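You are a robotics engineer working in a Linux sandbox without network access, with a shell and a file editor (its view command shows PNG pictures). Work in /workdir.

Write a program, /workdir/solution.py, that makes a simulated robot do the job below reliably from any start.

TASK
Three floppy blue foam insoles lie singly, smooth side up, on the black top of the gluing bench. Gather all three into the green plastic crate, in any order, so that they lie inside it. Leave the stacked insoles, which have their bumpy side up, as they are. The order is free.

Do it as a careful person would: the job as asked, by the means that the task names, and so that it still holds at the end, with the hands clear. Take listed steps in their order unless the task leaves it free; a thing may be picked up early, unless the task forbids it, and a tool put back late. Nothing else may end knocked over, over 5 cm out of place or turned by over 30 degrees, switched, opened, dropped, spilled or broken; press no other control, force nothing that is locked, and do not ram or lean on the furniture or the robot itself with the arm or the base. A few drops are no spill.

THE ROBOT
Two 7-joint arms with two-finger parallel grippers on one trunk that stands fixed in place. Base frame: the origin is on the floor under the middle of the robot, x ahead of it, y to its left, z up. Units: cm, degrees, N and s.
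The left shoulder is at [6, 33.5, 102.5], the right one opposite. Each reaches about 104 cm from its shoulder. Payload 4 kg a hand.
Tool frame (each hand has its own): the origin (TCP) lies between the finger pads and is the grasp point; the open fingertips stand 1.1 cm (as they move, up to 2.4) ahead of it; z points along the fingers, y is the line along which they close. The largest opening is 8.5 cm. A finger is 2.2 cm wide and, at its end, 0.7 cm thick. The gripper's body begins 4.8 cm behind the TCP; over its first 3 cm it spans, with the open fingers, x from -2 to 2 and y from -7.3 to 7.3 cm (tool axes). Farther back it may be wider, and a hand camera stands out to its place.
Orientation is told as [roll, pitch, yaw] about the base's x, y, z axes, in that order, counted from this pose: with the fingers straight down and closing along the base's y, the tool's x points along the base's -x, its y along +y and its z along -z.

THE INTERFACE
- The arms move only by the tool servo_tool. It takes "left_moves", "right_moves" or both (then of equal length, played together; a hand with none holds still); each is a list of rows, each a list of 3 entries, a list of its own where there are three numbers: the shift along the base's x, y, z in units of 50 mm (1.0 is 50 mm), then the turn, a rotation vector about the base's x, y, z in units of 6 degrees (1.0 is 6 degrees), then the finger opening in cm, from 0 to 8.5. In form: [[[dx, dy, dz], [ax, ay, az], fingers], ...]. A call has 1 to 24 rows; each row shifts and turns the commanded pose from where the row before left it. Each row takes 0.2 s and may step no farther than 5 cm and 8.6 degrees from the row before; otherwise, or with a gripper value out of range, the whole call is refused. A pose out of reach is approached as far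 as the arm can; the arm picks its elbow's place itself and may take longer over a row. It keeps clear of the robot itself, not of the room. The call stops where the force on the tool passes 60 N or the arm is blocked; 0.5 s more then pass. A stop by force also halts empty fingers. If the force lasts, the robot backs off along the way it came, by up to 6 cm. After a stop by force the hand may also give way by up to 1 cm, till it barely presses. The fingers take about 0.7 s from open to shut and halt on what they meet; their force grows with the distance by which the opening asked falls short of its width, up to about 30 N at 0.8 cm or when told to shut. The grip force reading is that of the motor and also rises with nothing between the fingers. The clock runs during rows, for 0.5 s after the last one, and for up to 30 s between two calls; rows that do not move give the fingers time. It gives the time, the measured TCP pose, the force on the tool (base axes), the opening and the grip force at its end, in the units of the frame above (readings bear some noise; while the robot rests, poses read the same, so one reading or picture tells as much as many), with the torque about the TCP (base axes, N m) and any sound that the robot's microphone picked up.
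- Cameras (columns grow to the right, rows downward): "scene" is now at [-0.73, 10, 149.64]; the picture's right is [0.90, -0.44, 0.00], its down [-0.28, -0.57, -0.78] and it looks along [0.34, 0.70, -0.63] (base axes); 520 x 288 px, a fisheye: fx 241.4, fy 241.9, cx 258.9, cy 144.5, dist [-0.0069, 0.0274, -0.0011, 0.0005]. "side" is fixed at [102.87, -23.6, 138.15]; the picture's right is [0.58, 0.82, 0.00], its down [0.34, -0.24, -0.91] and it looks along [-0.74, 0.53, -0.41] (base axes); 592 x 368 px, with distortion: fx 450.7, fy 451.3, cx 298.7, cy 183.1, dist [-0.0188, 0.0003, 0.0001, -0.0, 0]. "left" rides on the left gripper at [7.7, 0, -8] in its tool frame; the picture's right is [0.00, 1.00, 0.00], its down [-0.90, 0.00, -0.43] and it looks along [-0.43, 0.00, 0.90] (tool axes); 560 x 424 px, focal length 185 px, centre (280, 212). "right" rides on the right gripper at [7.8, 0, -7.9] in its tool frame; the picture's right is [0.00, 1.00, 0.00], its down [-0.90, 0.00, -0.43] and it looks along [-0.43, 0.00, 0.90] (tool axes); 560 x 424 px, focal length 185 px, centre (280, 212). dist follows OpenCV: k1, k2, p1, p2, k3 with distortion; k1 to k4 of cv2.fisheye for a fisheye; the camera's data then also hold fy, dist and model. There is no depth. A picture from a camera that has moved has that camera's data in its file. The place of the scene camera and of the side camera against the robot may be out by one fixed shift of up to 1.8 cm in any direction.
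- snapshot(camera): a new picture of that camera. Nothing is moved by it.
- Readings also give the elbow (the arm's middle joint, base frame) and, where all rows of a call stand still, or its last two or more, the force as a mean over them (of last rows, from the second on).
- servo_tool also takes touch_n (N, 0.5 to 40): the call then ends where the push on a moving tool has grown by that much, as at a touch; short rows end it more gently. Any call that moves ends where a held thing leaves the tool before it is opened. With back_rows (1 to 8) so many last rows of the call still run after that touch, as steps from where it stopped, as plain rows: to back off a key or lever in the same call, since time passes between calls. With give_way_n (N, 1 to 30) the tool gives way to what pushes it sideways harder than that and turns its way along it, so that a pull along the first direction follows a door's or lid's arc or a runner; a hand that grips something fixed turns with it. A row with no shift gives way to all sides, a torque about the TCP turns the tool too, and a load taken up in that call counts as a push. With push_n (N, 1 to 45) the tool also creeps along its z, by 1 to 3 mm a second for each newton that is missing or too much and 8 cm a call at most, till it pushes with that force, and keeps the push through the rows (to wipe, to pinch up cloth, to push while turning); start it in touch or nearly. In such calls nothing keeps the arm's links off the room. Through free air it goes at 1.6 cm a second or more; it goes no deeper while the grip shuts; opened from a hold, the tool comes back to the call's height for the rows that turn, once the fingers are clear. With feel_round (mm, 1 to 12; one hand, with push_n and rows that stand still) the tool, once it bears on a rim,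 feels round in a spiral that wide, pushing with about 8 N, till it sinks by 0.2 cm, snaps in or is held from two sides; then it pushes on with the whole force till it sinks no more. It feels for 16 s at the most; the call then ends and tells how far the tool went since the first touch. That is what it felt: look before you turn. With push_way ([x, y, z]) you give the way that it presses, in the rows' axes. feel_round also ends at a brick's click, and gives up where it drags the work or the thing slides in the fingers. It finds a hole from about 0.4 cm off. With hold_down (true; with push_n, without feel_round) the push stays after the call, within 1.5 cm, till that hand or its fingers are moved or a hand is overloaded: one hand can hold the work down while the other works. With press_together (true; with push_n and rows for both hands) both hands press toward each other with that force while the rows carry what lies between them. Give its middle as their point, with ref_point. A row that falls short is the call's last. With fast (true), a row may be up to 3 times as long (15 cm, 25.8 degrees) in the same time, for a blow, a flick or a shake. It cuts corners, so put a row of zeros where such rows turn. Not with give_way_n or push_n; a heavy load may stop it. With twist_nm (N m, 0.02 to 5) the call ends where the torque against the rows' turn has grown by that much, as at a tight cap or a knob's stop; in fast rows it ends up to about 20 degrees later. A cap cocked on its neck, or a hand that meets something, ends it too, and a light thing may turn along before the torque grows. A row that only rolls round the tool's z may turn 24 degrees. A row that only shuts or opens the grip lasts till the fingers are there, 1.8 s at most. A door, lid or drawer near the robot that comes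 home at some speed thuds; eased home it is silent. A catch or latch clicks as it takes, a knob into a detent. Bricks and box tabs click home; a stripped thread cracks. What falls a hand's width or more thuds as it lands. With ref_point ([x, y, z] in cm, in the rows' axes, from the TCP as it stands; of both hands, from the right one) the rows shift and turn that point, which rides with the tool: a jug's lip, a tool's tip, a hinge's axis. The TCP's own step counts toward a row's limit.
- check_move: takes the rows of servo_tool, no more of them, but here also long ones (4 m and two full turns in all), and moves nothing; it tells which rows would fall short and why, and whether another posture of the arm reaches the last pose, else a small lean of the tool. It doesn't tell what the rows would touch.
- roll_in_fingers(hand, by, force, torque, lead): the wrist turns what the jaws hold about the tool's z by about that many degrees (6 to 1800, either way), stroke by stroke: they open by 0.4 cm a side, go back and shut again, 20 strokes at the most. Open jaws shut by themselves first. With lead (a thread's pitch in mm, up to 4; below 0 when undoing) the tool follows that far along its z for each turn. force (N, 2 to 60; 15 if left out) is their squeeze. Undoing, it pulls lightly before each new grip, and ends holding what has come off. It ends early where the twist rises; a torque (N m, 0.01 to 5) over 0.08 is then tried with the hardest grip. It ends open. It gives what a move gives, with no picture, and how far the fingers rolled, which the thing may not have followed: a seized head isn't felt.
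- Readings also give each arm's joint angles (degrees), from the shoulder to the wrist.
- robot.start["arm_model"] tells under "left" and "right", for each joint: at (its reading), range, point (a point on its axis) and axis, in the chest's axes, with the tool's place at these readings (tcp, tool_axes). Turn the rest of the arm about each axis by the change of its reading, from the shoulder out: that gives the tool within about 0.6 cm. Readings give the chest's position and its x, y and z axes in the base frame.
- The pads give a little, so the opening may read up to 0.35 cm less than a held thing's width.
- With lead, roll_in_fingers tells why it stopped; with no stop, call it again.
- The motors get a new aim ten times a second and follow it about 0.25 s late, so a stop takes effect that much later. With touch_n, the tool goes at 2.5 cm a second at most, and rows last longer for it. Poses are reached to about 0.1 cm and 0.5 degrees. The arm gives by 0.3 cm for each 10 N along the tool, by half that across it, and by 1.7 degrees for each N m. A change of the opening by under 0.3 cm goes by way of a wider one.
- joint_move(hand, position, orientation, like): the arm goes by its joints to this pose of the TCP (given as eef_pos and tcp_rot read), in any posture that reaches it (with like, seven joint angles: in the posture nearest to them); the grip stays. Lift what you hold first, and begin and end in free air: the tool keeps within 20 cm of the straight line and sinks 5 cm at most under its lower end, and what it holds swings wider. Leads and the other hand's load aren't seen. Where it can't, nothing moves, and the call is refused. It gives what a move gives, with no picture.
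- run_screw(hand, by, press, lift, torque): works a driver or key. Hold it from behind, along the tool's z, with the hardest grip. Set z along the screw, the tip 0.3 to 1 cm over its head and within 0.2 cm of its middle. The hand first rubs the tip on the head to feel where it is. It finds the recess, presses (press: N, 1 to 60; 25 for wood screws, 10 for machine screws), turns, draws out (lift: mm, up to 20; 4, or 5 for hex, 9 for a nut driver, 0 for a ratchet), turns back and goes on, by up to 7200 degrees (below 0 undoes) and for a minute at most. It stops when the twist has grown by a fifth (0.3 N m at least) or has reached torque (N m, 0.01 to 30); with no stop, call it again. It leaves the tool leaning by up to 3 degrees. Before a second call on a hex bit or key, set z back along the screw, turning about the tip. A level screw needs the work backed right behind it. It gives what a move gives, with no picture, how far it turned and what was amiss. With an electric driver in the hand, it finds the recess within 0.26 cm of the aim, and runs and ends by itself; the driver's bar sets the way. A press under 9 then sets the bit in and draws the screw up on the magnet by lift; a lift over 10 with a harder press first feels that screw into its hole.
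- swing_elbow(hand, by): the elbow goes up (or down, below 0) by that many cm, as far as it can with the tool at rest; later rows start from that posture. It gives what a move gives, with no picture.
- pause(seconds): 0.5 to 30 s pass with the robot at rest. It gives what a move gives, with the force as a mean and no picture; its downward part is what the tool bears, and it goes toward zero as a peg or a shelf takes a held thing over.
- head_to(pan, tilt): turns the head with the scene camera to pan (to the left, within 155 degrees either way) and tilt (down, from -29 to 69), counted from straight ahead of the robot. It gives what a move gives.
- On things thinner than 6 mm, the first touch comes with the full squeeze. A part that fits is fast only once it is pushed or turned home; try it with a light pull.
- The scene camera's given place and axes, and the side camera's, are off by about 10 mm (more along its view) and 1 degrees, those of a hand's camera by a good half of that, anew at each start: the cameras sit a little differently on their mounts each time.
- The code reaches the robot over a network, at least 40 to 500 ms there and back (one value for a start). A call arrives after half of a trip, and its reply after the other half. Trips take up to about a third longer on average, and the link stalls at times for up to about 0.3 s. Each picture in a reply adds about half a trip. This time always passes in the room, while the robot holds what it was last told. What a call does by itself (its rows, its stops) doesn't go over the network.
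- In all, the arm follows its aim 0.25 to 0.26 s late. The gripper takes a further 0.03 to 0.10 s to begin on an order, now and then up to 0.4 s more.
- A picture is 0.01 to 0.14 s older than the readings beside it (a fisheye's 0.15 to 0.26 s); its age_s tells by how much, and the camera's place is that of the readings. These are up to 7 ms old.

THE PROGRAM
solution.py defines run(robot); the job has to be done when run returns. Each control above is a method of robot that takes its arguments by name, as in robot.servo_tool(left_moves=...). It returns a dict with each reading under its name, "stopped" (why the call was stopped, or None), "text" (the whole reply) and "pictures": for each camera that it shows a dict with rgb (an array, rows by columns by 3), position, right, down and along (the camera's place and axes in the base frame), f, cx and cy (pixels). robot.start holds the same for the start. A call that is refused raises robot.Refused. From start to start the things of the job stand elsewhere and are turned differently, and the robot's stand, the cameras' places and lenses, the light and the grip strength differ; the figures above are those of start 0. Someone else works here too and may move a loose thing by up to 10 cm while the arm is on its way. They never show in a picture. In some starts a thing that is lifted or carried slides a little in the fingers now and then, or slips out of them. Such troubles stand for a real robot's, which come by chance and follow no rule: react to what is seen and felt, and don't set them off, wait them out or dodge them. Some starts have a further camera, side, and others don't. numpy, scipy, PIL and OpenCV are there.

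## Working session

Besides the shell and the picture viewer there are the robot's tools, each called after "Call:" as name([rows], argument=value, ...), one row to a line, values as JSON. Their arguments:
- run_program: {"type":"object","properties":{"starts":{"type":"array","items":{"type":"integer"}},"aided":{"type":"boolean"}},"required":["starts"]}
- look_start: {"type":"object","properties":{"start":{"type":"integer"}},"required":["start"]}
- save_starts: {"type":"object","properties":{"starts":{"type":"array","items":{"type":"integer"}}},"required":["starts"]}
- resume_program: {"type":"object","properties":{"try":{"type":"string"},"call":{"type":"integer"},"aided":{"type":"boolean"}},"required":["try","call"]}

Start 0 reads:
clock: 0.0
left_eef_pos: [37.83, 50.12, 117.74]
left_tcp_rot: [0.0, 0.0, 0.0]
left_wrist_force: [0.5, -0.1, -0.7]
left_wrist_torque: [-0.02, -0.01, 0.01]
left_grip_width: 8.52
left_grip_force: 0.0
left_joint angles: [-0.8, 6.9, 33.0, 75.9, -3.8, 98.3, -146.9]
left_elbow: [11.24, 33.68, 144.37]
right_eef_pos: [45.85, 3.87, 114.51]
right_tcp_rot: [0.0, 0.0, 0.0]
right_wrist_force: [0.2, 0.6, 0.9]
right_wrist_torque: [0.02, 0.01, -0.01]
right_grip_width: 8.53
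right_grip_force: 0.2
right_joint angles: [42.5, 34.8, -0.5, 39.7, 0.3, 105.5, 137.2]
right_elbow: [24.2, -17.29, 137.37]
chest position: [-0.01, 0.0, 102.46]
chest axes: [[1.0, -0.0002, 0.0], [0.0002, 1.0, 0.0], [0.0, 0.0, 1.0]]
head pan, tilt: [64.0, 39.2]
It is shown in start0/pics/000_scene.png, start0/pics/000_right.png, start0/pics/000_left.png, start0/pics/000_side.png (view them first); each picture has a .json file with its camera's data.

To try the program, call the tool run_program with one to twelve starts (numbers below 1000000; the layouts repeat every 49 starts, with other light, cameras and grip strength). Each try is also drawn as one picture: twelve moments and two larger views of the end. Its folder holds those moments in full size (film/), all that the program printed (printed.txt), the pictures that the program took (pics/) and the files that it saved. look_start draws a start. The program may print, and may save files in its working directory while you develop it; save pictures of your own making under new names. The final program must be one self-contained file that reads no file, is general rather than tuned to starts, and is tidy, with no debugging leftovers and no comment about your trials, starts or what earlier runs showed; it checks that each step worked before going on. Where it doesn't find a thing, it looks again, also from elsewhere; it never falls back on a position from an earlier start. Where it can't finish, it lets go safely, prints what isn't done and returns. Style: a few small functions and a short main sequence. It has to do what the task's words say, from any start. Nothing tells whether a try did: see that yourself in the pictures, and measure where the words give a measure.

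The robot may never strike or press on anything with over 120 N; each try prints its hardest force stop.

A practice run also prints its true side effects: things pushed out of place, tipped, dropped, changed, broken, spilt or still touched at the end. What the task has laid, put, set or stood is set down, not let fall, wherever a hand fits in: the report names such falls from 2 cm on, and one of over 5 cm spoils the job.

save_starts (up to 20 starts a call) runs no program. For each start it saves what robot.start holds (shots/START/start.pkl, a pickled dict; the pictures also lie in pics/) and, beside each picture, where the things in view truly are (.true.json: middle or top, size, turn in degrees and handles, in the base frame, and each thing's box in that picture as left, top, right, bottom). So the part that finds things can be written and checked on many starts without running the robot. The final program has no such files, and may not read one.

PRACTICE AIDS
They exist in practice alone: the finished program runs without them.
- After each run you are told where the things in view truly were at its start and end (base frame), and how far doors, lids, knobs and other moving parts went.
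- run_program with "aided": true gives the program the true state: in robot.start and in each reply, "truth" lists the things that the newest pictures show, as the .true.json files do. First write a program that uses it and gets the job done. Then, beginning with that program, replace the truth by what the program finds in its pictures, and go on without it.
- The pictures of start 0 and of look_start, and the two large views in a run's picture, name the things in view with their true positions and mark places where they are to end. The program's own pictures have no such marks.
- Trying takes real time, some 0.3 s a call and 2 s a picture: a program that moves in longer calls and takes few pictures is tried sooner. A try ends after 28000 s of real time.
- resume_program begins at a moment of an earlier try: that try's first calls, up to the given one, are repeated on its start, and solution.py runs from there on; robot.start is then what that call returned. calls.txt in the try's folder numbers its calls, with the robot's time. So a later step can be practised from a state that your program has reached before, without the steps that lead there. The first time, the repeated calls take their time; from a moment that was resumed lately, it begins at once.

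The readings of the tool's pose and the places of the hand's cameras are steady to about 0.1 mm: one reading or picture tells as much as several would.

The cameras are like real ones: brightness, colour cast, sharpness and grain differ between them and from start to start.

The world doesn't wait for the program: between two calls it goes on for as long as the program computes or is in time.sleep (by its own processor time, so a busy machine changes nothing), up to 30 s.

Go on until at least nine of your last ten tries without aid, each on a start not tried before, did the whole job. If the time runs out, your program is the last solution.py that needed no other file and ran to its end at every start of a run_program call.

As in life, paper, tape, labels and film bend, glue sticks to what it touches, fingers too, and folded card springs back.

```bash
cd /workdir; ls -laR . | head -50; cat start0/pics/*.json; nproc; python3 -V; pip list 2>/dev/null
```

```text
.:
total 16
drwxr-xr-x  4 agent agent 4096 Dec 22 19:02 .
drwxr-xr-x 22 root  root  4096 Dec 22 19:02 ..
drwxr-xr-x  2 agent agent 4096 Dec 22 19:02 pics
drwxr-xr-x  3 agent agent 4096 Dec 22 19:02 start0

./pics:
total 8
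drwxr-xr-x 2 agent agent 4096 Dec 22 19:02 .
drwxr-xr-x 4 agent agent 4096 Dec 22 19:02 ..

./start0:
total 12
drwxr-xr-x 3 agent agent 4096 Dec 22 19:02 .
drwxr-xr-x 4 agent agent 4096 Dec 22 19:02 ..
drwxr-xr-x 2 agent agent 4096 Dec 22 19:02 pics

./start0/pics:
total 1272
drwxr-xr-x 2 agent agent   4096 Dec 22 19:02 .
drwxr-xr-x 3 agent agent   4096 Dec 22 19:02 ..
-rw-r--r-- 1 agent agent    192 Jan  1  1970 000_left.json
-rw-r--r-- 1 agent agent 399958 Jan  1  1970 000_left.png
-rw-r--r-- 1 agent agent    191 Jan  1  1970 000_right.json
-rw-r--r-- 1 agent agent 353113 Jan  1  1970 000_right.png
-rw-r--r-- 1 agent agent    270 Jan  1  1970 000_scene.json
-rw-r--r-- 1 agent agent 216242 Jan  1  1970 000_scene.png
-rw-r--r-- 1 agent agent    272 Jan  1  1970 000_side.json
-rw-r--r-- 1 agent agent 301186 Jan  1  1970 000_side.png
{"position": [30.15, 50.09, 125.68], "right": [-0.0005, 1.0, -0.0003], "down": [0.9025, 0.0006, 0.4308], "along": [0.4308, -0.0, -0.9025], "f": 184.8, "cx": 280.0, "cy": 212.0, "age_s": 0.114}{"position": [38.0, 3.92, 122.52], "right": [-0.0005, 1.0, 0.0004], "down": [0.9024, 0.0003, 0.4308], "along": [0.4308, 0.0006, -0.9024], "f": 184.8, "cx": 280.0, "cy": 212.0, "age_s": 0.097}{"position": [-0.73, 10.0, 149.64], "right": [0.8987, -0.4386, 0.0], "down": [-0.2772, -0.5679, -0.775], "along": [0.3399, 0.6964, -0.632], "f": 241.4, "cx": 258.9, "cy": 144.5, "fy": 241.9, "dist": [-0.0069, 0.0274, -0.0011, 0.0005], "model": "fisheye", "age_s": 0.182}{"position": [102.87, -23.6, 138.15], "right": [0.5789, 0.8154, 0.0], "down": [0.3371, -0.2394, -0.9105], "along": [-0.7424, 0.5271, -0.4135], "f": 450.7, "cx": 298.7, "cy": 183.1, "fy": 451.3, "dist": [-0.0188, 0.0003, 0.0001, -0.0, 0], "model": "radial", "age_s": 0.106}2
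Python 3.13.15
```

View /workdir/start0/pics/000_scene.png

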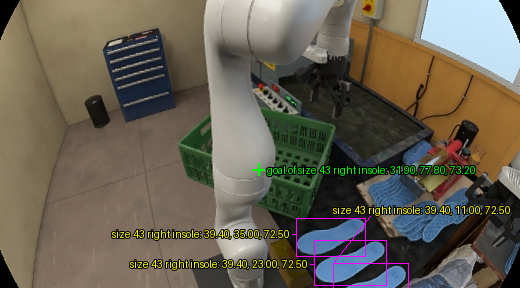

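View /workdir/start0/pics/000_right.png

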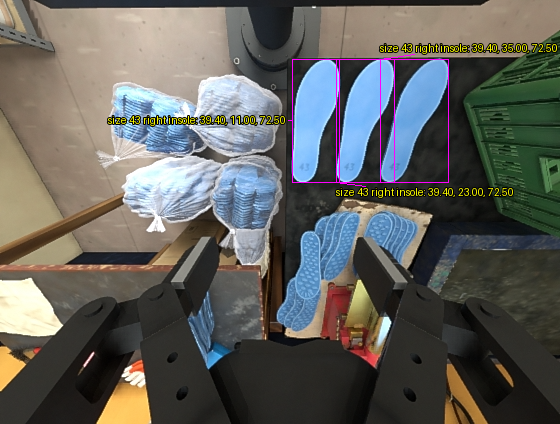

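View /workdir/start0/pics/000_left.png

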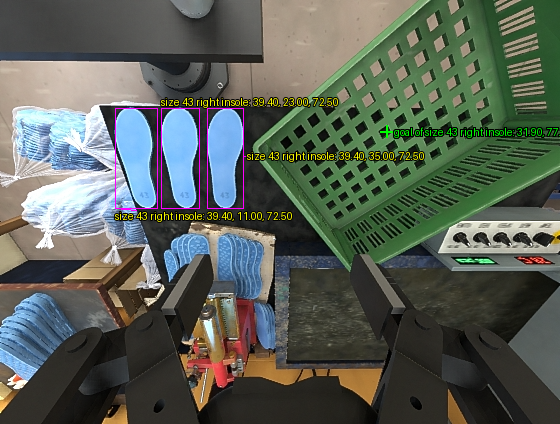

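View /workdir/start0/pics/000_side.png

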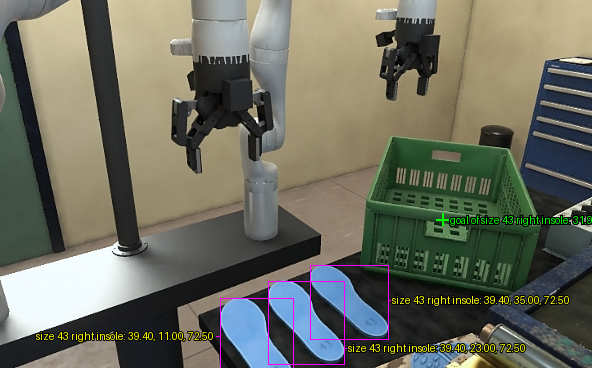

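Call:
save_starts(starts=[0,1,2,3,4,5,6,7,8,9,10,11,12,13,14,15,16,17,18,19])

```text
shots/0: start.pkl, pics/000_scene.true.json, pics/000_right.true.json, pics/000_left.true.json, pics/000_side.true.json
shots/1: start.pkl, pics/000_scene.true.json, pics/000_right.true.json, pics/000_left.true.json, pics/000_side.true.json
shots/2: start.pkl, pics/000_scene.true.json, pics/000_right.true.json, pics/000_left.true.json, pics/000_side.true.json
shots/3: start.pkl, pics/000_scene.true.json, pics/000_right.true.json, pics/000_left.true.json, pics/000_side.true.json
shots/4: start.pkl, pics/000_scene.true.json, pics/000_right.true.json, pics/000_left.true.json, pics/000_side.true.json
shots/5: start.pkl, pics/000_scene.true.json, pics/000_right.true.json, pics/000_left.true.json, pics/000_side.true.json
shots/6: start.pkl, pics/000_scene.true.json, pics/000_right.true.json, pics/000_left.true.json, pics/000_side.true.json
shots/7: start.pkl, pics/000_scene.true.json, pics/000_right.true.json, pics/000_left.true.json, pics/000_side.true.json
shots/8: start.pkl, pics/000_scene.true.json, pics/000_right.true.json, pics/000_left.true.json, pics/000_side.true.json
shots/9: start.pkl, pics/000_scene.true.json, pics/000_right.true.json, pics/000_left.true.json, pics/000_side.true.json
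shots/10: start.pkl, pics/000_scene.true.json, pics/000_right.true.json, pics/000_left.true.json, pics/000_side.true.json
shots/11: start.pkl, pics/000_scene.true.json, pics/000_right.true.json, pics/000_left.true.json, pics/000_side.true.json
shots/12: start.pkl, pics/000_scene.true.json, pics/000_right.true.json, pics/000_left.true.json, pics/000_side.true.json
shots/13: start.pkl, pics/000_scene.true.json, pics/000_right.true.json, pics/000_left.true.json, pics/000_side.true.json
shots/14: start.pkl, pics/000_scene.true.json, pics/000_right.true.json, pics/000_left.true.json, pics/000_side.true.json
shots/15: start.pkl, pics/000_scene.true.json, pics/000_right.true.json, pics/000_left.true.json, pics/000_side.true.json
shots/16: start.pkl, pics/000_scene.true.json, pics/000_right.true.json, pics/000_left.true.json, pics/000_side.true.json
shots/17: start.pkl, pics/000_scene.true.json, pics/000_right.true.json, pics/000_left.true.json, pics/000_side.true.json
shots/18: start.pkl, pics/000_scene.true.json, pics/000_right.true.json, pics/000_left.true.json, pics/000_side.true.json
shots/19: start.pkl, pics/000_scene.true.json, pics/000_right.true.json, pics/000_left.true.json, pics/000_side.true.json
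```

```bash
cd /workdir; ls shots shots/0 shots/0/pics; cat shots/0/pics/000_left.true.json; echo; python3 -c "
import pickle,numpy as np
d=pickle.load(open('shots/0/start.pkl','rb'))
for k,v in d.items():
    if k=='pictures':
        for c,p in v.items(): print(c,{a:(b if a!='rgb' else b.shape) for a,b in p.items()})
    else: print(k,':',v)
"; python3 -c "import cv2,scipy,numpy,PIL;print(cv2.__version__,scipy.__version__,numpy.__version__,PIL.__version__)"
```

```text
shots:
0
1
10
11
12
13
14
15
16
17
18
19
2
3
4
5
6
7
8
9

shots/0:
pics
start.pkl

shots/0/pics:
000_left.json
000_left.png
000_left.true.json
000_right.json
000_right.png
000_right.true.json
000_scene.json
000_scene.png
000_scene.true.json
000_side.json
000_side.png
000_side.true.json
{"time_s": 0.0, "things": [{"name": "size 43 right insole", "centre": [39.4, 23.0, 72.5], "corners": [[53.0, 23.4, 72.6], [28.2, 27.9, 72.5], [27.4, 22.8, 72.6], [52.7, 19.7, 72.7]], "top_z": 72.9, "box": [161, 108, 199, 208]}, {"name": "spare crate", "top": [31.9, 77.8, 73.2], "size": [50.2, 34.2], "yaw": -52.0}, {"name": "size 43 right insole", "centre": [39.4, 35.0, 72.5], "corners": [[53.0, 35.4, 72.6], [28.2, 39.9, 72.5], [27.5, 34.7, 72.6], [52.8, 31.7, 72.6]], "top_z": 72.9, "box": [207, 108, 243, 208]}, {"name": "size 43 right insole", "centre": [39.4, 11.0, 72.5], "corners": [[53.0, 11.4, 72.6], [28.2, 15.9, 72.5], [27.5, 10.8, 72.6], [52.8, 7.7, 72.7]], "top_z": 72.9, "box": [115, 108, 157, 208]}]}
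stopped : None
text : clock: 0.0
left_eef_pos: [37.83, 50.12, 117.74]
left_tcp_rot: [0.0, 0.0, 0.0]
left_wrist_force: [0.5, -0.1, -0.7]
left_wrist_torque: [-0.02, -0.01, 0.01]
left_grip_width: 8.52
left_grip_force: 0.0
left_joint angles: [-0.8, 6.9, 33.0, 75.9, -3.8, 98.3, -146.9]
left_elbow: [11.24, 33.68, 144.37]
right_eef_pos: [45.85, 3.87, 114.51]
right_tcp_rot: [0.0, 0.0, 0.0]
right_wrist_force: [0.2, 0.6, 0.9]
right_wrist_torque: [0.02, 0.01, -0.01]
right_grip_width: 8.53
right_grip_force: 0.2
right_joint angles: [42.5, 34.8, -0.5, 39.7, 0.3, 105.5, 137.2]
right_elbow: [24.2, -17.29, 137.37]
chest position: [-0.01, 0.0, 102.46]
chest axes: [[1.0, -0.0002, 0.0], [0.0002, 1.0, 0.0], [0.0, 0.0, 1.0]]
head pan, tilt: [64.0, 39.2]
clock : 0.0
left_eef_pos : [37.83, 50.12, 117.74]
left_tcp_rot : [0.0, 0.0, 0.0]
left_wrist_force : [0.5, -0.1, -0.7]
left_wrist_torque : [-0.02, -0.01, 0.01]
left_grip_width : 8.52
left_grip_force : 0.0
left_joint angles : [-0.8, 6.9, 33.0, 75.9, -3.8, 98.3, -146.9]
left_elbow : [11.24, 33.68, 144.37]
right_eef_pos : [45.85, 3.87, 114.51]
right_tcp_rot : [0.0, 0.0, 0.0]
right_wrist_force : [0.2, 0.6, 0.9]
right_wrist_torque : [0.02, 0.01, -0.01]
right_grip_width : 8.53
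right_grip_force : 0.2
right_joint angles : [42.5, 34.8, -0.5, 39.7, 0.3, 105.5, 137.2]
right_elbow : [24.2, -17.29, 137.37]
chest position : [-0.01, 0.0, 102.46]
chest axes : [[1.0, -0.0002, 0.0], [0.0002, 1.0, 0.0], [0.0, 0.0, 1.0]]
head pan, tilt : [64.0, 39.2]
scene {'position': array([ -0.73,  10.  , 149.64]), 'right': array([ 0.8987, -0.4386,  0.    ]), 'down': array([-0.2772, -0.5679, -0.775 ]), 'along': array([ 0.3399,  0.6964, -0.632 ]), 'f': 241.4, 'cx': 258.9, 'cy': 144.5, 'fy': 241.9, 'dist': array([-0.0069,  0.0274, -0.0011,  0.0005]), 'model': 'fisheye', 'age_s': 0.182, 'rgb': (288, 520, 3)}
right {'position': array([ 38.  ,   3.92, 122.52]), 'right': array([-5.e-04,  1.e+00,  4.e-04]), 'down': array([9.024e-01, 3.000e-04, 4.308e-01]), 'along': array([ 4.308e-01,  6.000e-04, -9.024e-01]), 'f': 184.8, 'cx': 280.0, 'cy': 212.0, 'age_s': 0.097, 'rgb': (424, 560, 3)}
left {'position': array([ 30.15,  50.09, 125.68]), 'right': array([-5.e-04,  1.e+00, -3.e-04]), 'down': array([9.025e-01, 6.000e-04, 4.308e-01]), 'along': array([ 0.4308, -0.    , -0.9025]), 'f': 184.8, 'cx': 280.0, 'cy': 212.0, 'age_s': 0.114, 'rgb': (424, 560, 3)}
side {'position': array([102.87, -23.6 , 138.15]), 'right': array([0.5789, 0.8154, 0.    ]), 'down': array([ 0.3371, -0.2394, -0.9105]), 'along': array([-0.7424,  0.5271, -0.4135]), 'f': 450.7, 'cx': 298.7, 'cy': 183.1, 'fy': 451.3, 'dist': array([-0.0188,  0.0003,  0.0001, -0.    ,  0.    ]), 'model': 'radial', 'age_s': 0.106, 'rgb': (368, 592, 3)}
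arm_model : {'left': {'at': [-0.8, 6.9, 33.01, 75.92, -3.79, 98.27, -146.91], 'range': [[-175.0, 175.0], [-126.0, 126.0], [-175.0, 175.0], [2.0, 145.0], [-175.0, 175.0], [-117.0, 117.0], [-175.0, 175.0]], 'point': [[6.0, 33.0, -12.84], [5.99, 33.54, 0.0], [8.51, 34.21, 20.89], [11.39, 33.72, 41.73], [29.03, 44.44, 44.68], [37.82, 50.15, 46.21], [37.83, 50.13, 29.46]], 'axis': [[0.0, 0.0, -1.0], [-0.014, 0.9999, 0.0], [0.1201, 0.0017, 0.9928], [-0.5525, 0.8309, 0.0655], [0.8292, 0.5401, 0.1438], [-0.5457, 0.838, 0.0], [0.0, 0.0, -1.0]], 'slides': [False, False, False, False, False, False, False], 'tcp': [37.83, 50.13, 15.26], 'tool_axes': [[-1.0, 0.0003, 0.0], [0.0003, 1.0, 0.0], [0.0, 0.0, -1.0]]}, 'right': {'at': [42.51, 34.76, -0.45, 39.73, 0.26, 105.48, 137.17], 'range': [[-175.0, 175.0], [-126.0, 126.0], [-175.0, 175.0], [2.0, 145.0], [-175.0, 175.0], [-117.0, 117.0], [-175.0, 175.0]], 'point': [[6.0, -33.0, -12.84], [6.36, -33.4, 0.0], [15.64, -25.76, 17.28], [24.04, -17.19, 34.57], [38.34, -3.07, 40.15], [45.82, 3.88, 42.98], [45.81, 3.9, 26.23]], 'axis': [[0.0, 0.0, 1.0], [-0.6757, 0.7372, 0.0], [-0.4203, -0.3852, -0.8215], [-0.6805, 0.7328, 0.0045], [-0.7069, -0.6548, -0.2674], [-0.6796, 0.7336, 0.0001], [-0.0004, -0.0004, 1.0]], 'slides': [False, False, False, False, False, False, False], 'tcp': [45.82, 3.9, 12.03], 'tool_axes': [[-1.0, 0.0003, -0.0004], [0.0003, 1.0, 0.0004], [0.0004, 0.0004, -1.0]]}}
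4.12.0 1.16.1 2.3.5 12.3.0
```

Call:
save_starts(starts=[20,21,22,23,24,25,26,27,28,29])

```text
shots/20: start.pkl, pics/000_scene.true.json, pics/000_right.true.json, pics/000_left.true.json, pics/000_side.true.json
shots/21: start.pkl, pics/000_scene.true.json, pics/000_right.true.json, pics/000_left.true.json, pics/000_side.true.json
shots/22: start.pkl, pics/000_scene.true.json, pics/000_right.true.json, pics/000_left.true.json, pics/000_side.true.json
shots/23: start.pkl, pics/000_scene.true.json, pics/000_right.true.json, pics/000_left.true.json, pics/000_side.true.json
shots/24: start.pkl, pics/000_scene.true.json, pics/000_right.true.json, pics/000_left.true.json, pics/000_side.true.json
shots/25: start.pkl, pics/000_scene.true.json, pics/000_right.true.json, pics/000_left.true.json, pics/000_side.true.json
shots/26: start.pkl, pics/000_scene.true.json, pics/000_right.true.json, pics/000_left.true.json, pics/000_side.true.json
shots/27: start.pkl, pics/000_scene.true.json, pics/000_right.true.json, pics/000_left.true.json, pics/000_side.true.json
shots/28: start.pkl, pics/000_scene.true.json, pics/000_right.true.json, pics/000_left.true.json, pics/000_side.true.json
shots/29: start.pkl, pics/000_scene.true.json, pics/000_right.true.json, pics/000_left.true.json, pics/000_side.true.json
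```

```bash
cd /workdir; mkdir -p dev; cat > dev/summary.py <<'E'
import pickle,json,glob,numpy as np,os
for s in sorted(int(x) for x in os.listdir('shots')):
    d=pickle.load(open(f'shots/{s}/start.pkl','rb'))
    th={}
    for f in glob.glob(f'shots/{s}/pics/*.true.json'):
        for t in json.load(open(f))['things']:
            th[(t['name'],tuple(t.get('centre',t.get('top',[]))))]=t
    print(s,'L',d['left_eef_pos'],'R',d['right_eef_pos'],d['left_tcp_rot'],d['right_tcp_rot'],'chest',d['chest position'],d['head pan, tilt'],list(d['pictures']))
    for k,t in sorted(th.items()):
        if 'corners' in t:
            c=np.array(t['corners']); v=(c[0]+c[3]-c[1]-c[2])/2
            print('    ',t['name'],t['centre'],'dir %.0f'%np.degrees(np.arctan2(v[1],v[0])),t['top_z'])
        else: print('    ',t)
E
python3 dev/summary.py
```

```text
0 L [37.83, 50.12, 117.74] R [45.85, 3.87, 114.51] [0.0, 0.0, 0.0] [0.0, 0.0, 0.0] chest [-0.01, 0.0, 102.46] [64.0, 39.2] ['scene', 'right', 'left', 'side']
     size 43 right insole [39.4, 11.0, 72.5] dir -9 72.9
     size 43 right insole [39.4, 23.0, 72.5] dir -9 72.9
     size 43 right insole [39.4, 35.0, 72.5] dir -9 72.9
     {'name': 'spare crate', 'top': [31.9, 77.8, 73.2], 'size': [50.2, 34.2], 'yaw': -52.0}
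1 L [29.8, 45.45, 120.79] R [37.64, 0.58, 111.1] [0.0, 0.0, 0.0] [0.0, 0.0, 0.0] chest [-0.01, 0.0, 102.48] [62.8, 43.4] ['scene', 'right', 'left', 'side']
     size 43 right insole [39.4, 6.0, 72.5] dir -9 72.9
     size 43 right insole [39.4, 18.0, 72.5] dir -9 72.9
     size 43 right insole [39.4, 30.0, 72.5] dir -9 72.9
     {'name': 'spare crate', 'top': [29.4, 74.8, 73.2], 'size': [50.2, 34.2], 'yaw': -54.0}
2 L [30.06, 45.25, 117.73] R [37.0, 6.74, 117.17] [0.0, 0.0, 0.0] [0.1, 0.0, 0.0] chest [-0.01, 0.01, 102.47] [47.7, 64.0] ['scene', 'right', 'left', 'side']
     size 43 right insole [39.4, 11.0, 72.5] dir -9 72.9
     size 43 right insole [39.4, 23.0, 72.5] dir -9 72.9
     size 43 right insole [39.4, 35.0, 72.5] dir -9 72.9
     {'name': 'spare crate', 'top': [38.6, 67.5, 73.2], 'size': [50.2, 34.2], 'yaw': 87.0}
3 L [35.43, 41.17, 118.63] R [37.52, 2.6, 111.11] [0.0, 0.0, 0.0] [0.0, 0.0, 0.0] chest [0.0, 0.01, 102.46] [54.9, 51.8] ['scene', 'right', 'left', 'side']
     size 43 right insole [44.4, 16.0, 72.5] dir -9 72.9
     size 43 right insole [44.4, 28.0, 72.5] dir -9 72.9
     size 43 right insole [44.4, 40.0, 72.5] dir -9 72.9
     {'name': 'spare crate', 'top': [39.0, 70.3, 73.2], 'size': [50.2, 34.2], 'yaw': 169.0}
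4 L [31.45, 44.32, 121.76] R [45.84, 3.73, 114.75] [0.0, 0.0, 0.0] [0.0, 0.0, 0.0] chest [-0.01, -0.01, 102.48] [41.7, 55.3] ['scene', 'right', 'left', 'side']
     size 43 right insole [44.4, 16.0, 72.5] dir -9 72.9
     size 43 right insole [44.4, 28.0, 72.5] dir -9 72.9
     size 43 right insole [44.4, 40.0, 72.5] dir -9 72.9
     {'name': 'spare crate', 'top': [41.1, 78.3, 73.2], 'size': [50.2, 34.2], 'yaw': 71.0}
5 L [37.03, 39.77, 116.48] R [37.59, 0.59, 122.29] [0.0, 0.0, 0.0] [0.0, -0.1, 0.0] chest [-0.02, -0.0, 102.47] [32.8, 57.8] ['scene', 'right', 'left', 'side']
     size 43 right insole [39.4, 11.0, 72.5] dir -9 72.9
     size 43 right insole [39.4, 23.0, 72.5] dir -9 72.9
     size 43 right insole [39.4, 35.0, 72.5] dir -9 72.9
     {'name': 'spare crate', 'top': [28.3, 76.7, 73.2], 'size': [50.2, 34.2], 'yaw': 17.0}
6 L [36.1, 40.64, 116.43] R [37.55, 2.52, 116.0] [0.0, 0.0, 0.0] [0.1, 0.0, 0.0] chest [-0.0, 0.01, 102.51] [58.4, 42.0] ['scene', 'right', 'left', 'side']
     size 43 right insole [39.4, 11.0, 72.5] dir -9 72.9
     size 43 right insole [39.4, 23.0, 72.5] dir -9 72.9
     size 43 right insole [39.4, 35.0, 72.5] dir -9 72.9
     {'name': 'spare crate', 'top': [33.4, 75.3, 73.2], 'size': [50.2, 34.2], 'yaw': -12.0}
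7 L [39.72, 48.53, 114.54] R [45.88, 3.14, 114.8] [0.0, 0.0, 0.0] [0.0, 0.0, 0.0] chest [0.0, -0.0, 102.45] [41.9, 68.8] ['scene', 'right', 'left', 'side']
     size 43 right insole [39.4, 11.0, 72.5] dir -9 72.9
     size 43 right insole [39.4, 23.0, 72.5] dir -9 72.9
     size 43 right insole [39.4, 35.0, 72.5] dir -9 72.9
     {'name': 'spare crate', 'top': [29.9, 75.1, 73.2], 'size': [50.2, 34.2], 'yaw': 166.0}
8 L [31.18, 44.49, 115.58] R [37.62, 0.31, 111.14] [0.0, 0.0, 0.0] [0.0, 0.0, 0.0] chest [-0.01, -0.01, 102.49] [68.0, 59.0] ['scene', 'right', 'left', 'side']
     size 43 right insole [39.4, 11.0, 72.5] dir -9 72.9
     size 43 right insole [39.4, 23.0, 72.5] dir -9 72.9
     size 43 right insole [39.4, 35.0, 72.5] dir -9 72.9
     {'name': 'spare crate', 'top': [28.1, 74.1, 73.2], 'size': [50.2, 34.2], 'yaw': -19.0}
9 L [31.45, 33.53, 120.52] R [45.82, 3.9, 115.37] [0.0, 0.0, 0.0] [0.0, 0.0, 0.0] chest [0.01, -0.0, 102.48] [53.1, 61.2] ['scene', 'right', 'left', 'side']
     size 43 right insole [39.4, 11.0, 72.5] dir -9 72.9
     size 43 right insole [39.4, 23.0, 72.5] dir -9 72.9
     size 43 right insole [39.4, 35.0, 72.5] dir -9 72.9
     {'name': 'spare crate', 'top': [31.7, 78.7, 73.2], 'size': [50.2, 34.2], 'yaw': -42.0}
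10 L [38.09, 44.42, 119.02] R [37.36, -33.55, 112.97] [0.1, 0.0, -0.1] [0.0, -0.1, 0.0] chest [0.01, -0.02, 102.48] [23.7, 68.8] ['scene', 'right', 'left', 'side']
     size 43 right insole [39.4, 6.0, 72.5] dir -9 72.9
     size 43 right insole [39.4, 18.0, 72.5] dir -9 72.9
     size 43 right insole [39.4, 30.0, 72.5] dir -9 72.9
     {'name': 'spare crate', 'top': [31.5, 69.1, 73.2], 'size': [50.2, 34.2], 'yaw': 43.0}
11 L [27.26, 37.04, 123.45] R [45.4, 7.27, 111.11] [0.0, 0.0, 0.0] [0.0, 0.0, 0.0] chest [-0.01, -0.01, 102.49] [49.8, 66.9] ['scene', 'right', 'left', 'side']
     size 43 right insole [39.4, 6.0, 72.5] dir -9 72.9
     size 43 right insole [39.4, 18.0, 72.5] dir -9 72.9
     size 43 right insole [39.4, 30.0, 72.5] dir -9 72.9
     {'name': 'spare crate', 'top': [29.0, 83.7, 73.2], 'size': [50.2, 34.2], 'yaw': -31.0}
12 L [37.93, 56.8, 111.11] R [37.5, 3.27, 111.1] [0.0, 0.0, 0.0] [0.0, 0.0, 0.0] chest [0.0, -0.01, 102.49] [51.3, 39.4] ['scene', 'right', 'left', 'side']
     size 43 right insole [44.4, 16.0, 72.5] dir -9 72.9
     size 43 right insole [44.4, 28.0, 72.5] dir -9 72.9
     size 43 right insole [44.4, 40.0, 72.5] dir -9 72.9
     {'name': 'spare crate', 'top': [34.7, 93.0, 73.2], 'size': [50.2, 34.2], 'yaw': 110.0}
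13 L [41.78, 47.79, 111.11] R [37.06, 6.52, 118.29] [0.0, 0.0, 0.0] [0.1, 0.0, 0.0] chest [0.0, 0.03, 102.48] [63.7, 60.6] ['scene', 'right', 'left', 'side']
     size 43 right insole [39.4, 11.0, 72.5] dir -9 72.9
     size 43 right insole [39.4, 23.0, 72.5] dir -9 72.9
     size 43 right insole [39.4, 35.0, 72.5] dir -9 72.9
     {'name': 'spare crate', 'top': [30.9, 80.9, 73.2], 'size': [50.2, 34.2], 'yaw': 43.0}
14 L [39.31, 23.84, 116.23] R [36.2, -10.24, 114.29] [0.0, 0.0, 0.0] [0.0, 0.0, 0.0] chest [-0.0, 0.0, 102.48] [-3.8, 42.5] ['scene', 'right', 'left', 'side']
     size 43 right insole [49.8, -13.0, 72.5] dir -54 72.9
     size 43 right insole [58.3, -4.5, 72.5] dir -54 72.9
     size 43 right insole [66.8, 4.0, 72.5] dir -53 72.9
     {'name': 'spare crate', 'top': [81.5, 35.5, 73.2], 'size': [50.2, 34.2], 'yaw': 143.0}
15 L [31.97, 33.04, 121.31] R [37.61, 1.17, 114.93] [0.0, 0.0, 0.0] [0.0, 0.0, 0.0] chest [-0.0, 0.0, 102.48] [61.2, 58.5] ['scene', 'right', 'left', 'side']
     size 43 right insole [39.4, 6.0, 72.5] dir -9 72.9
     size 43 right insole [39.4, 18.0, 72.5] dir -9 72.9
     size 43 right insole [39.4, 30.0, 72.5] dir -9 72.9
     {'name': 'spare crate', 'top': [28.1, 71.8, 73.2], 'size': [50.2, 34.2], 'yaw': 70.0}
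16 L [30.49, 44.97, 120.93] R [45.35, 7.75, 111.12] [0.0, 0.0, 0.0] [0.0, 0.0, 0.0] chest [-0.01, 0.02, 102.49] [37.0, 39.7] ['scene', 'right', 'left', 'side']
     size 43 right insole [39.4, 11.0, 72.5] dir -9 72.9
     size 43 right insole [39.4, 23.0, 72.5] dir -9 72.9
     size 43 right insole [39.4, 35.0, 72.5] dir -9 72.9
     {'name': 'spare crate', 'top': [31.8, 78.1, 73.2], 'size': [50.2, 34.2], 'yaw': -87.0}
17 L [39.88, 43.89, 115.57] R [37.18, 5.67, 120.18] [0.0, 0.0, 0.0] [0.0, 0.0, 0.0] chest [0.02, 0.0, 102.49] [46.1, 56.3] ['scene', 'right', 'left', 'side']
     size 43 right insole [39.4, 11.0, 72.5] dir -9 72.9
     size 43 right insole [39.4, 23.0, 72.5] dir -9 72.9
     size 43 right insole [39.4, 35.0, 72.5] dir -9 72.9
     {'name': 'spare crate', 'top': [33.8, 80.8, 73.2], 'size': [50.2, 34.2], 'yaw': -60.0}
18 L [37.21, 50.49, 113.64] R [37.57, 1.94, 122.12] [0.0, 0.0, 0.0] [0.0, 0.0, 0.0] chest [0.0, 0.01, 102.5] [44.5, 63.5] ['scene', 'right', 'left', 'side']
     size 43 right insole [39.4, 11.0, 72.5] dir -9 72.9
     size 43 right insole [39.4, 23.0, 72.5] dir -9 72.9
     size 43 right insole [39.4, 35.0, 72.5] dir -9 72.9
     {'name': 'spare crate', 'top': [30.6, 79.0, 73.2], 'size': [50.2, 34.2], 'yaw': 47.0}
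19 L [33.77, 42.58, 118.77] R [45.08, 9.02, 111.1] [0.0, 0.0, 0.0] [0.0, 0.0, 0.0] chest [0.0, 0.0, 102.51] [43.3, 42.5] ['scene', 'right', 'left', 'side']
     size 43 right insole [39.4, 11.0, 72.5] dir -9 72.9
     size 43 right insole [39.4, 23.0, 72.5] dir -9 72.9
     size 43 right insole [39.4, 35.0, 72.5] dir -9 72.9
     {'name': 'spare crate', 'top': [43.3, 69.5, 73.3], 'size': [50.2, 34.2], 'yaw': -91.0}
20 L [43.47, 49.33, 111.09] R [37.6, 1.31, 116.14] [0.0, 0.0, 0.0] [0.1, 0.0, 0.0] chest [0.01, -0.0, 102.47] [44.1, 40.0] ['scene', 'right', 'left', 'side']
     size 43 right insole [39.4, 6.0, 72.5] dir -9 72.9
     size 43 right insole [39.4, 18.0, 72.5] dir -9 72.9
     size 43 right insole [39.4, 30.0, 72.5] dir -9 72.9
     {'name': 'spare crate', 'top': [31.0, 74.6, 73.2], 'size': [50.2, 34.2], 'yaw': -75.0}
     {'name': 'spare crate', 'centre': [31.0, 74.6, 82.0], 'size': [54.0, 38.0, 20.0], 'yaw': -75.0, 'tilt': 0, 'foot_top_z': [72.0, 92.0], 'handles': [[24.0, 100.1, 90.5], [38.0, 49.0, 90.5]], 'box': [238, 0, 560, 251]}
21 L [35.3, 41.32, 120.47] R [37.36, -33.54, 112.93] [0.0, 0.0, 0.0] [0.0, 0.0, 0.0] chest [-0.01, -0.02, 102.47] [14.3, 68.8] ['scene', 'right', 'left', 'side']
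     size 43 right insole [39.4, 11.0, 72.5] dir -9 72.9
     size 43 right insole [39.4, 23.0, 72.5] dir -9 72.9
     size 43 right insole [39.5, 33.6, 72.5] dir -11 72.9
     {'name': 'spare crate', 'top': [40.7, 65.5, 73.2], 'size': [50.2, 34.2], 'yaw': -103.0}
22 L [42.37, 46.21, 113.59] R [37.62, 0.4, 123.04] [0.0, 0.0, 0.0] [0.1, -0.1, 0.0] chest [-0.01, -0.01, 102.45] [40.0, 66.9] ['scene', 'right', 'left', 'side']
     size 43 right insole [39.4, 11.0, 72.5] dir -9 72.9
     size 43 right insole [39.4, 23.0, 72.5] dir -9 72.9
     size 43 right insole [39.4, 35.0, 72.5] dir -9 72.9
     {'name': 'spare crate', 'top': [32.6, 89.8, 73.2], 'size': [50.2, 34.2], 'yaw': 124.0}
23 L [34.63, 41.87, 121.54] R [37.63, 0.53, 111.1] [0.0, 0.0, 0.0] [0.0, 0.0, 0.0] chest [0.0, -0.0, 102.47] [68.0, 55.9] ['scene', 'right', 'left', 'side']
     size 43 right insole [39.4, 11.0, 72.5] dir -9 72.9
     size 43 right insole [39.4, 23.0, 72.5] dir -9 72.9
     size 43 right insole [39.4, 35.0, 72.5] dir -9 72.9
     {'name': 'spare crate', 'top': [26.8, 70.5, 73.2], 'size': [50.2, 34.2], 'yaw': 178.0}
24 L [34.28, 42.18, 119.46] R [37.59, 1.82, 116.14] [0.0, 0.0, 0.0] [0.0, 0.0, 0.0] chest [0.02, -0.01, 102.48] [42.0, 59.9] ['scene', 'right', 'left', 'side']
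     size 43 right insole [39.4, 11.0, 72.5] dir -9 72.9
     size 43 right insole [39.4, 23.0, 72.5] dir -9 72.9
     size 43 right insole [39.4, 35.0, 72.5] dir -9 72.9
     {'name': 'spare crate', 'top': [40.5, 70.7, 73.2], 'size': [50.2, 34.2], 'yaw': -100.0}
25 L [36.91, 39.87, 116.43] R [37.25, 5.34, 115.56] [0.0, 0.0, 0.0] [0.0, 0.0, 0.0] chest [0.0, 0.01, 102.48] [59.2, 68.4] ['scene', 'right', 'left', 'side']
     size 43 right insole [39.4, 6.0, 72.5] dir -9 72.9
     size 43 right insole [39.4, 18.0, 72.5] dir -9 72.9
     size 43 right insole [39.4, 30.0, 72.5] dir -9 72.9
     {'name': 'spare crate', 'top': [31.7, 72.6, 73.2], 'size': [50.2, 34.2], 'yaw': -17.0}
26 L [38.02, 49.85, 113.53] R [45.54, 6.33, 111.13] [0.0, 0.0, 0.0] [0.0, -0.1, -0.2] chest [-0.01, -0.0, 102.49] [21.7, 68.8] ['scene', 'right', 'left', 'side']
     size 43 right insole [39.4, 6.0, 72.5] dir -9 72.9
     size 43 right insole [39.4, 18.0, 72.5] dir -9 72.9
     size 43 right insole [39.4, 30.0, 72.5] dir -9 72.9
     {'name': 'spare crate', 'top': [32.0, 69.8, 73.2], 'size': [50.2, 34.2], 'yaw': 43.0}
     {'name': 'spare crate', 'centre': [32.0, 69.8, 82.0], 'size': [54.0, 38.0, 20.0], 'yaw': 43.0, 'tilt': 0, 'foot_top_z': [72.0, 92.0], 'handles': [[12.6, 51.7, 90.5], [51.4, 87.9, 90.5]], 'box': [199, 0, 560, 290]}
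27 L [31.59, 33.42, 122.22] R [37.62, 0.55, 111.12] [0.0, 0.0, 0.0] [0.1, 0.0, 0.0] chest [0.01, 0.0, 102.47] [28.8, 66.7] ['scene', 'right', 'left', 'side']
     size 43 right insole [44.4, 11.0, 72.5] dir -9 72.9
     size 43 right insole [44.4, 23.0, 72.5] dir -9 72.9
     size 43 right insole [44.4, 35.0, 72.5] dir -9 72.9
     {'name': 'spare crate', 'top': [38.8, 68.5, 73.2], 'size': [50.2, 34.2], 'yaw': -177.0}
28 L [33.97, 42.4, 120.85] R [45.85, 3.52, 114.58] [0.0, 0.0, 0.0] [0.0, 0.0, 0.0] chest [0.01, 0.01, 102.47] [62.6, 57.7] ['scene', 'right', 'left', 'side']
     size 43 right insole [39.4, 11.0, 72.5] dir -9 72.9
     size 43 right insole [39.4, 23.0, 72.5] dir -9 72.9
     size 43 right insole [39.4, 35.0, 72.5] dir -9 72.9
     {'name': 'spare crate', 'top': [31.4, 66.9, 73.2], 'size': [50.2, 34.2], 'yaw': -179.0}
29 L [29.83, 45.4, 121.73] R [37.55, 2.19, 111.1] [0.0, 0.0, 0.0] [0.0, 0.0, 0.0] chest [0.01, 0.01, 102.5] [59.5, 37.0] ['scene', 'right', 'left', 'side']
     size 43 right insole [44.4, 11.0, 72.5] dir -9 72.9
     size 43 right insole [44.4, 23.0, 72.5] dir -9 72.9
     size 43 right insole [44.4, 35.0, 72.5] dir -9 72.9
     {'name': 'spare crate', 'top': [34.7, 72.8, 73.2], 'size': [50.2, 34.2], 'yaw': -70.0}
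```

```bash
cd /workdir; cat > dev/mont.py <<'E'
import sys,cv2,numpy as np
def mont(files,out,cols=4,w=420,labels=None):
    ims=[]
    for i,f in enumerate(files):
        im=cv2.imread(f) if isinstance(f,str) else f
        h=int(w*424/560)
        s=min(w/im.shape[1],h/im.shape[0])
        r=cv2.resize(im,None,fx=s,fy=s,interpolation=cv2.INTER_AREA)
        c=np.zeros((h,w,3),np.uint8); c[:min(h,r.shape[0]),:min(w,r.shape[1])]=r[:h,:w]
        cv2.putText(c,labels[i] if labels else (f[-28:] if isinstance(f,str) else str(i)),(3,14),0,0.45,(0,255,255),1)
        ims.append(c)
    while len(ims)%cols: ims.append(np.zeros_like(ims[0]))
    cv2.imwrite(out,np.vstack([np.hstack(ims[i:i+cols]) for i in range(0,len(ims),cols)]))
if __name__=='__main__':
    mont(sys.argv[3:],sys.argv[1],int(sys.argv[2]))
E
python3 dev/mont.py dev/m1.png 4 $(for s in 1 2 3 4 5 10 11 12 14 19 21 22; do echo shots/$s/pics/000_left.png; done)
python3 dev/mont.py dev/m2.png 4 $(for s in 14 21 12; do for c in left right scene side; do echo shots/$s/pics/000_$c.png; done; done)
```

```text
(no output)
```

View /workdir/dev/m1.png

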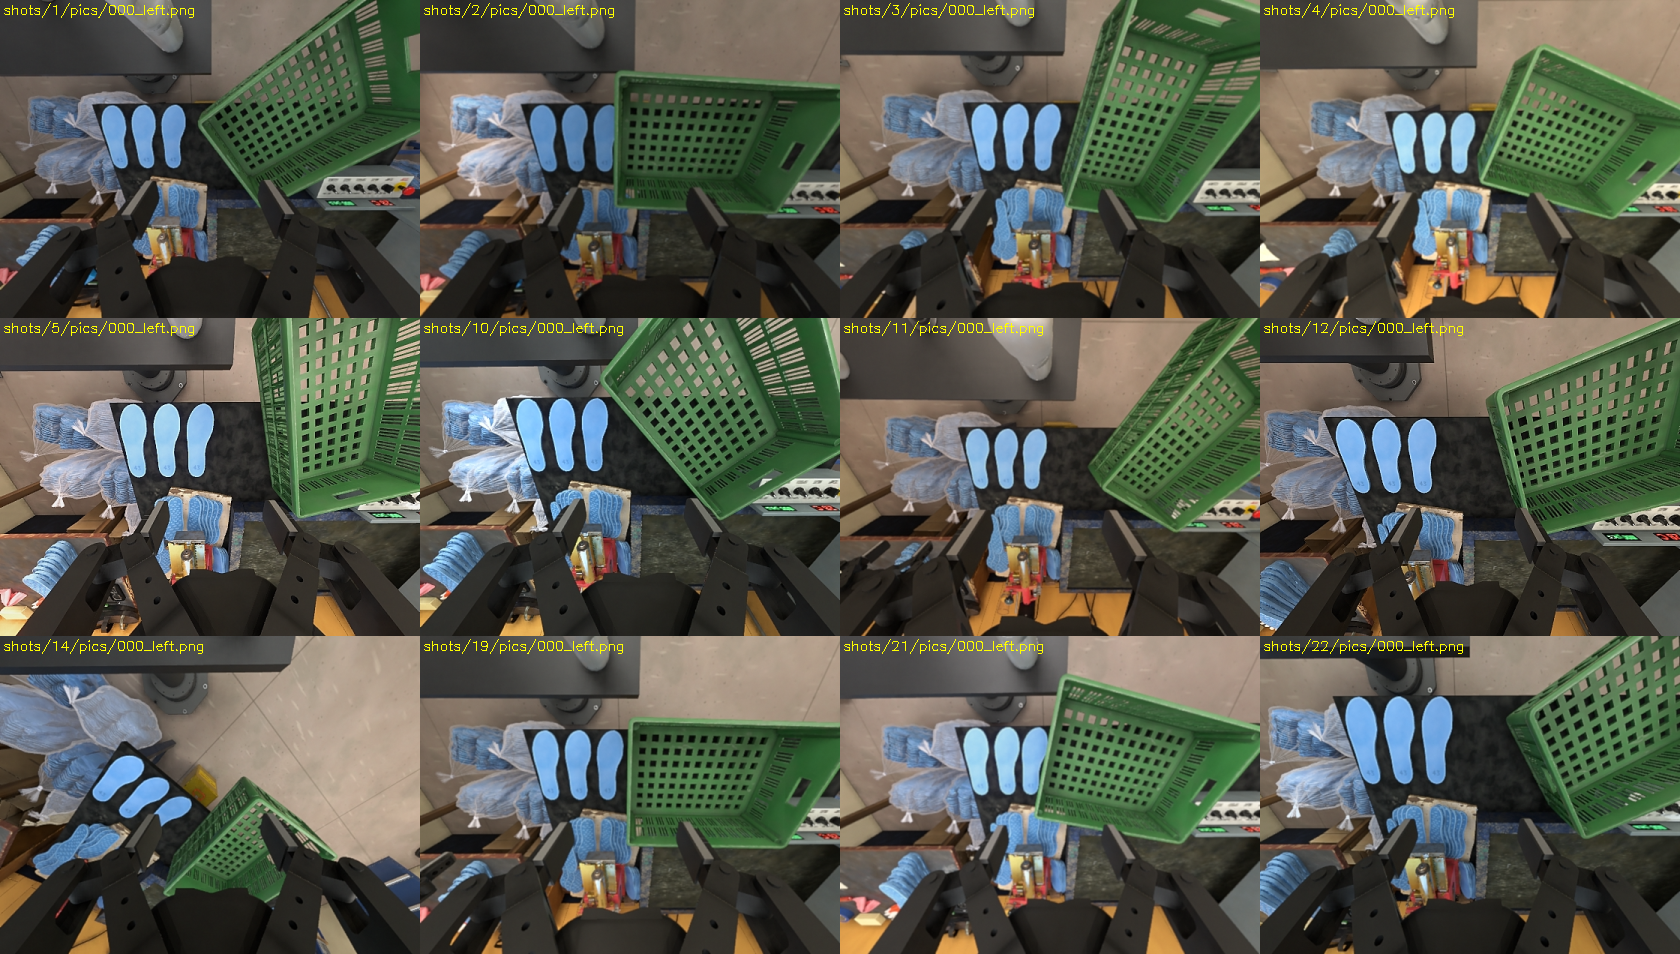

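View /workdir/dev/m2.png

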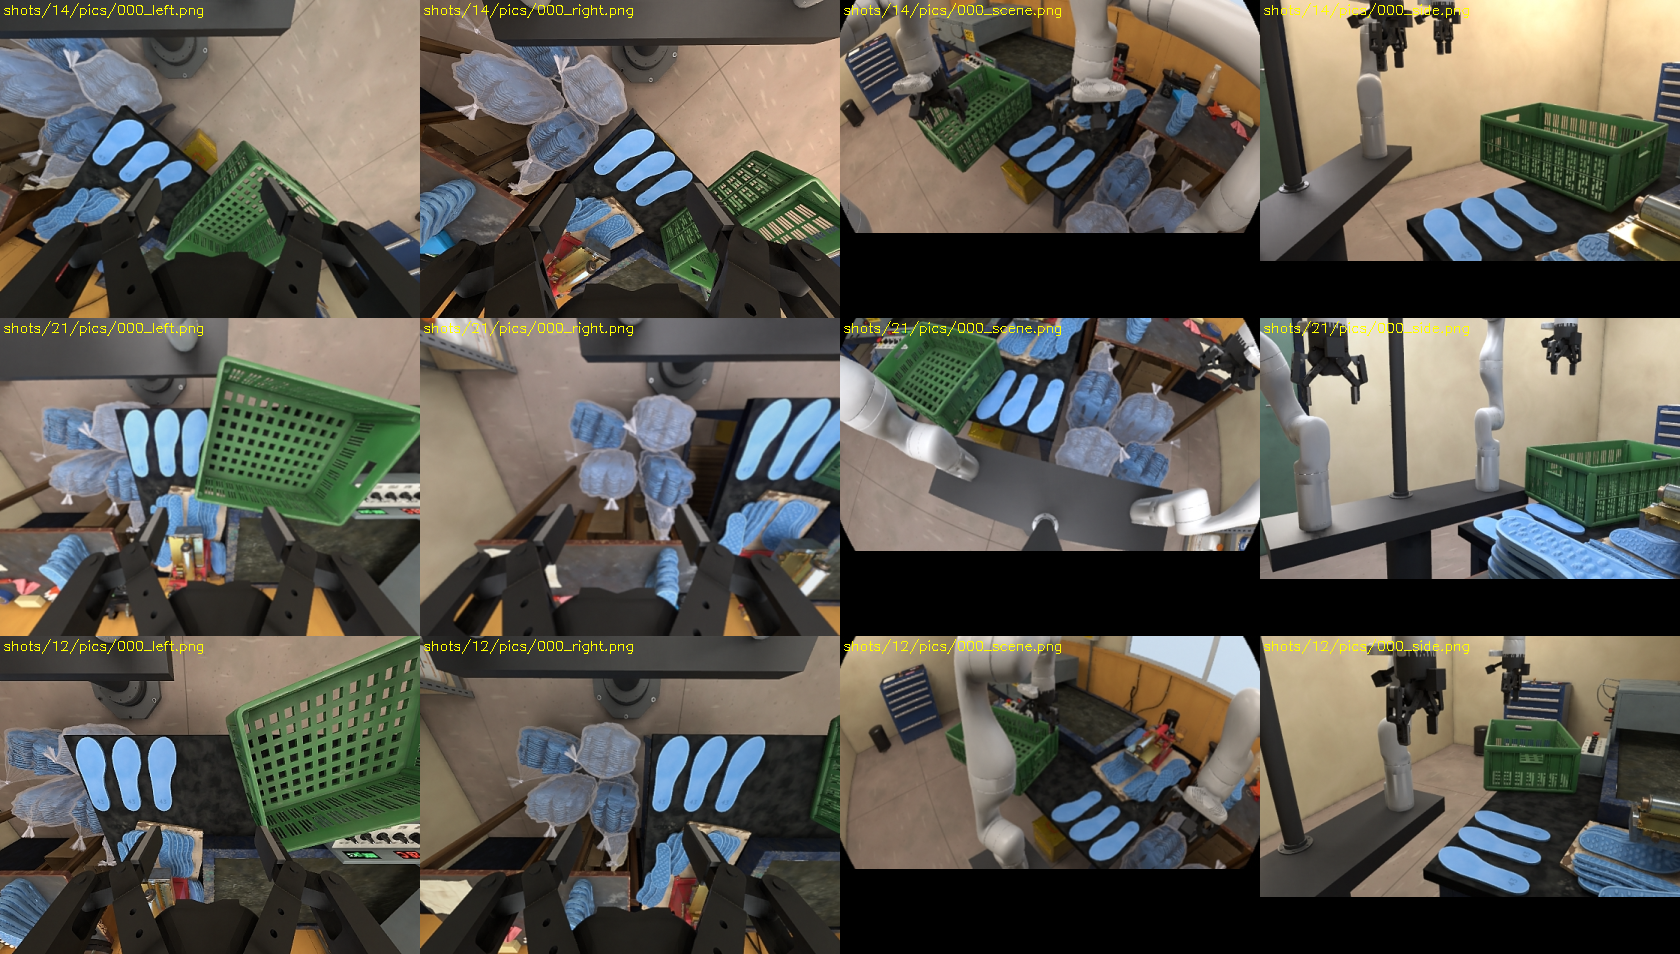

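```bash
cd /workdir; cat > dev/rect.py <<'E'
import pickle,cv2,numpy as np,sys,json
def project(cam,P):
    d=np.asarray(P,float)-cam['position']
    x,y,z=d@cam['right'],d@cam['down'],d@cam['along']
    z=np.where(z>1e-3,z,np.nan)
    return np.stack([cam['cx']+cam['f']*x/z,cam['cy']+cam['f']*y/z],-1)
def ortho(cam,z,x0,x1,y0,y1,res):
    X,Y=np.meshgrid(np.arange(x0,x1,res),np.arange(y0,y1,res),indexing='ij')
    uv=np.nan_to_num(project(cam,np.stack([X,Y,np.full_like(X,z)],-1)),nan=-10).astype(np.float32)
    return cv2.remap(cam['rgb'],uv[...,0],uv[...,1],cv2.INTER_CUBIC)
if __name__=='__main__':
    ims=[]
    for s,c in [(0,'left'),(0,'right'),(21,'left')]:
        d=pickle.load(open(f'shots/{s}/start.pkl','rb'))
        im=ortho(d['pictures'][c],72.7,20,85,-5,50,0.1)[...,::-1].copy()
        for x in range(20,85,5): cv2.line(im,(0,(x-20)*10),(12,(x-20)*10),(0,255,255)); cv2.putText(im,str(x),(14,(x-20)*10+4),0,.35,(0,255,255))
        for y in range(-5,50,5): cv2.line(im,((y+5)*10,0),((y+5)*10,12),(0,255,255)); cv2.putText(im,str(y),((y+5)*10-5,24),0,.35,(0,255,255))
        ims.append(im)
    cv2.imwrite('dev/o.png',np.hstack(ims))
E
python3 dev/rect.py
```

```text
(no output)
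```

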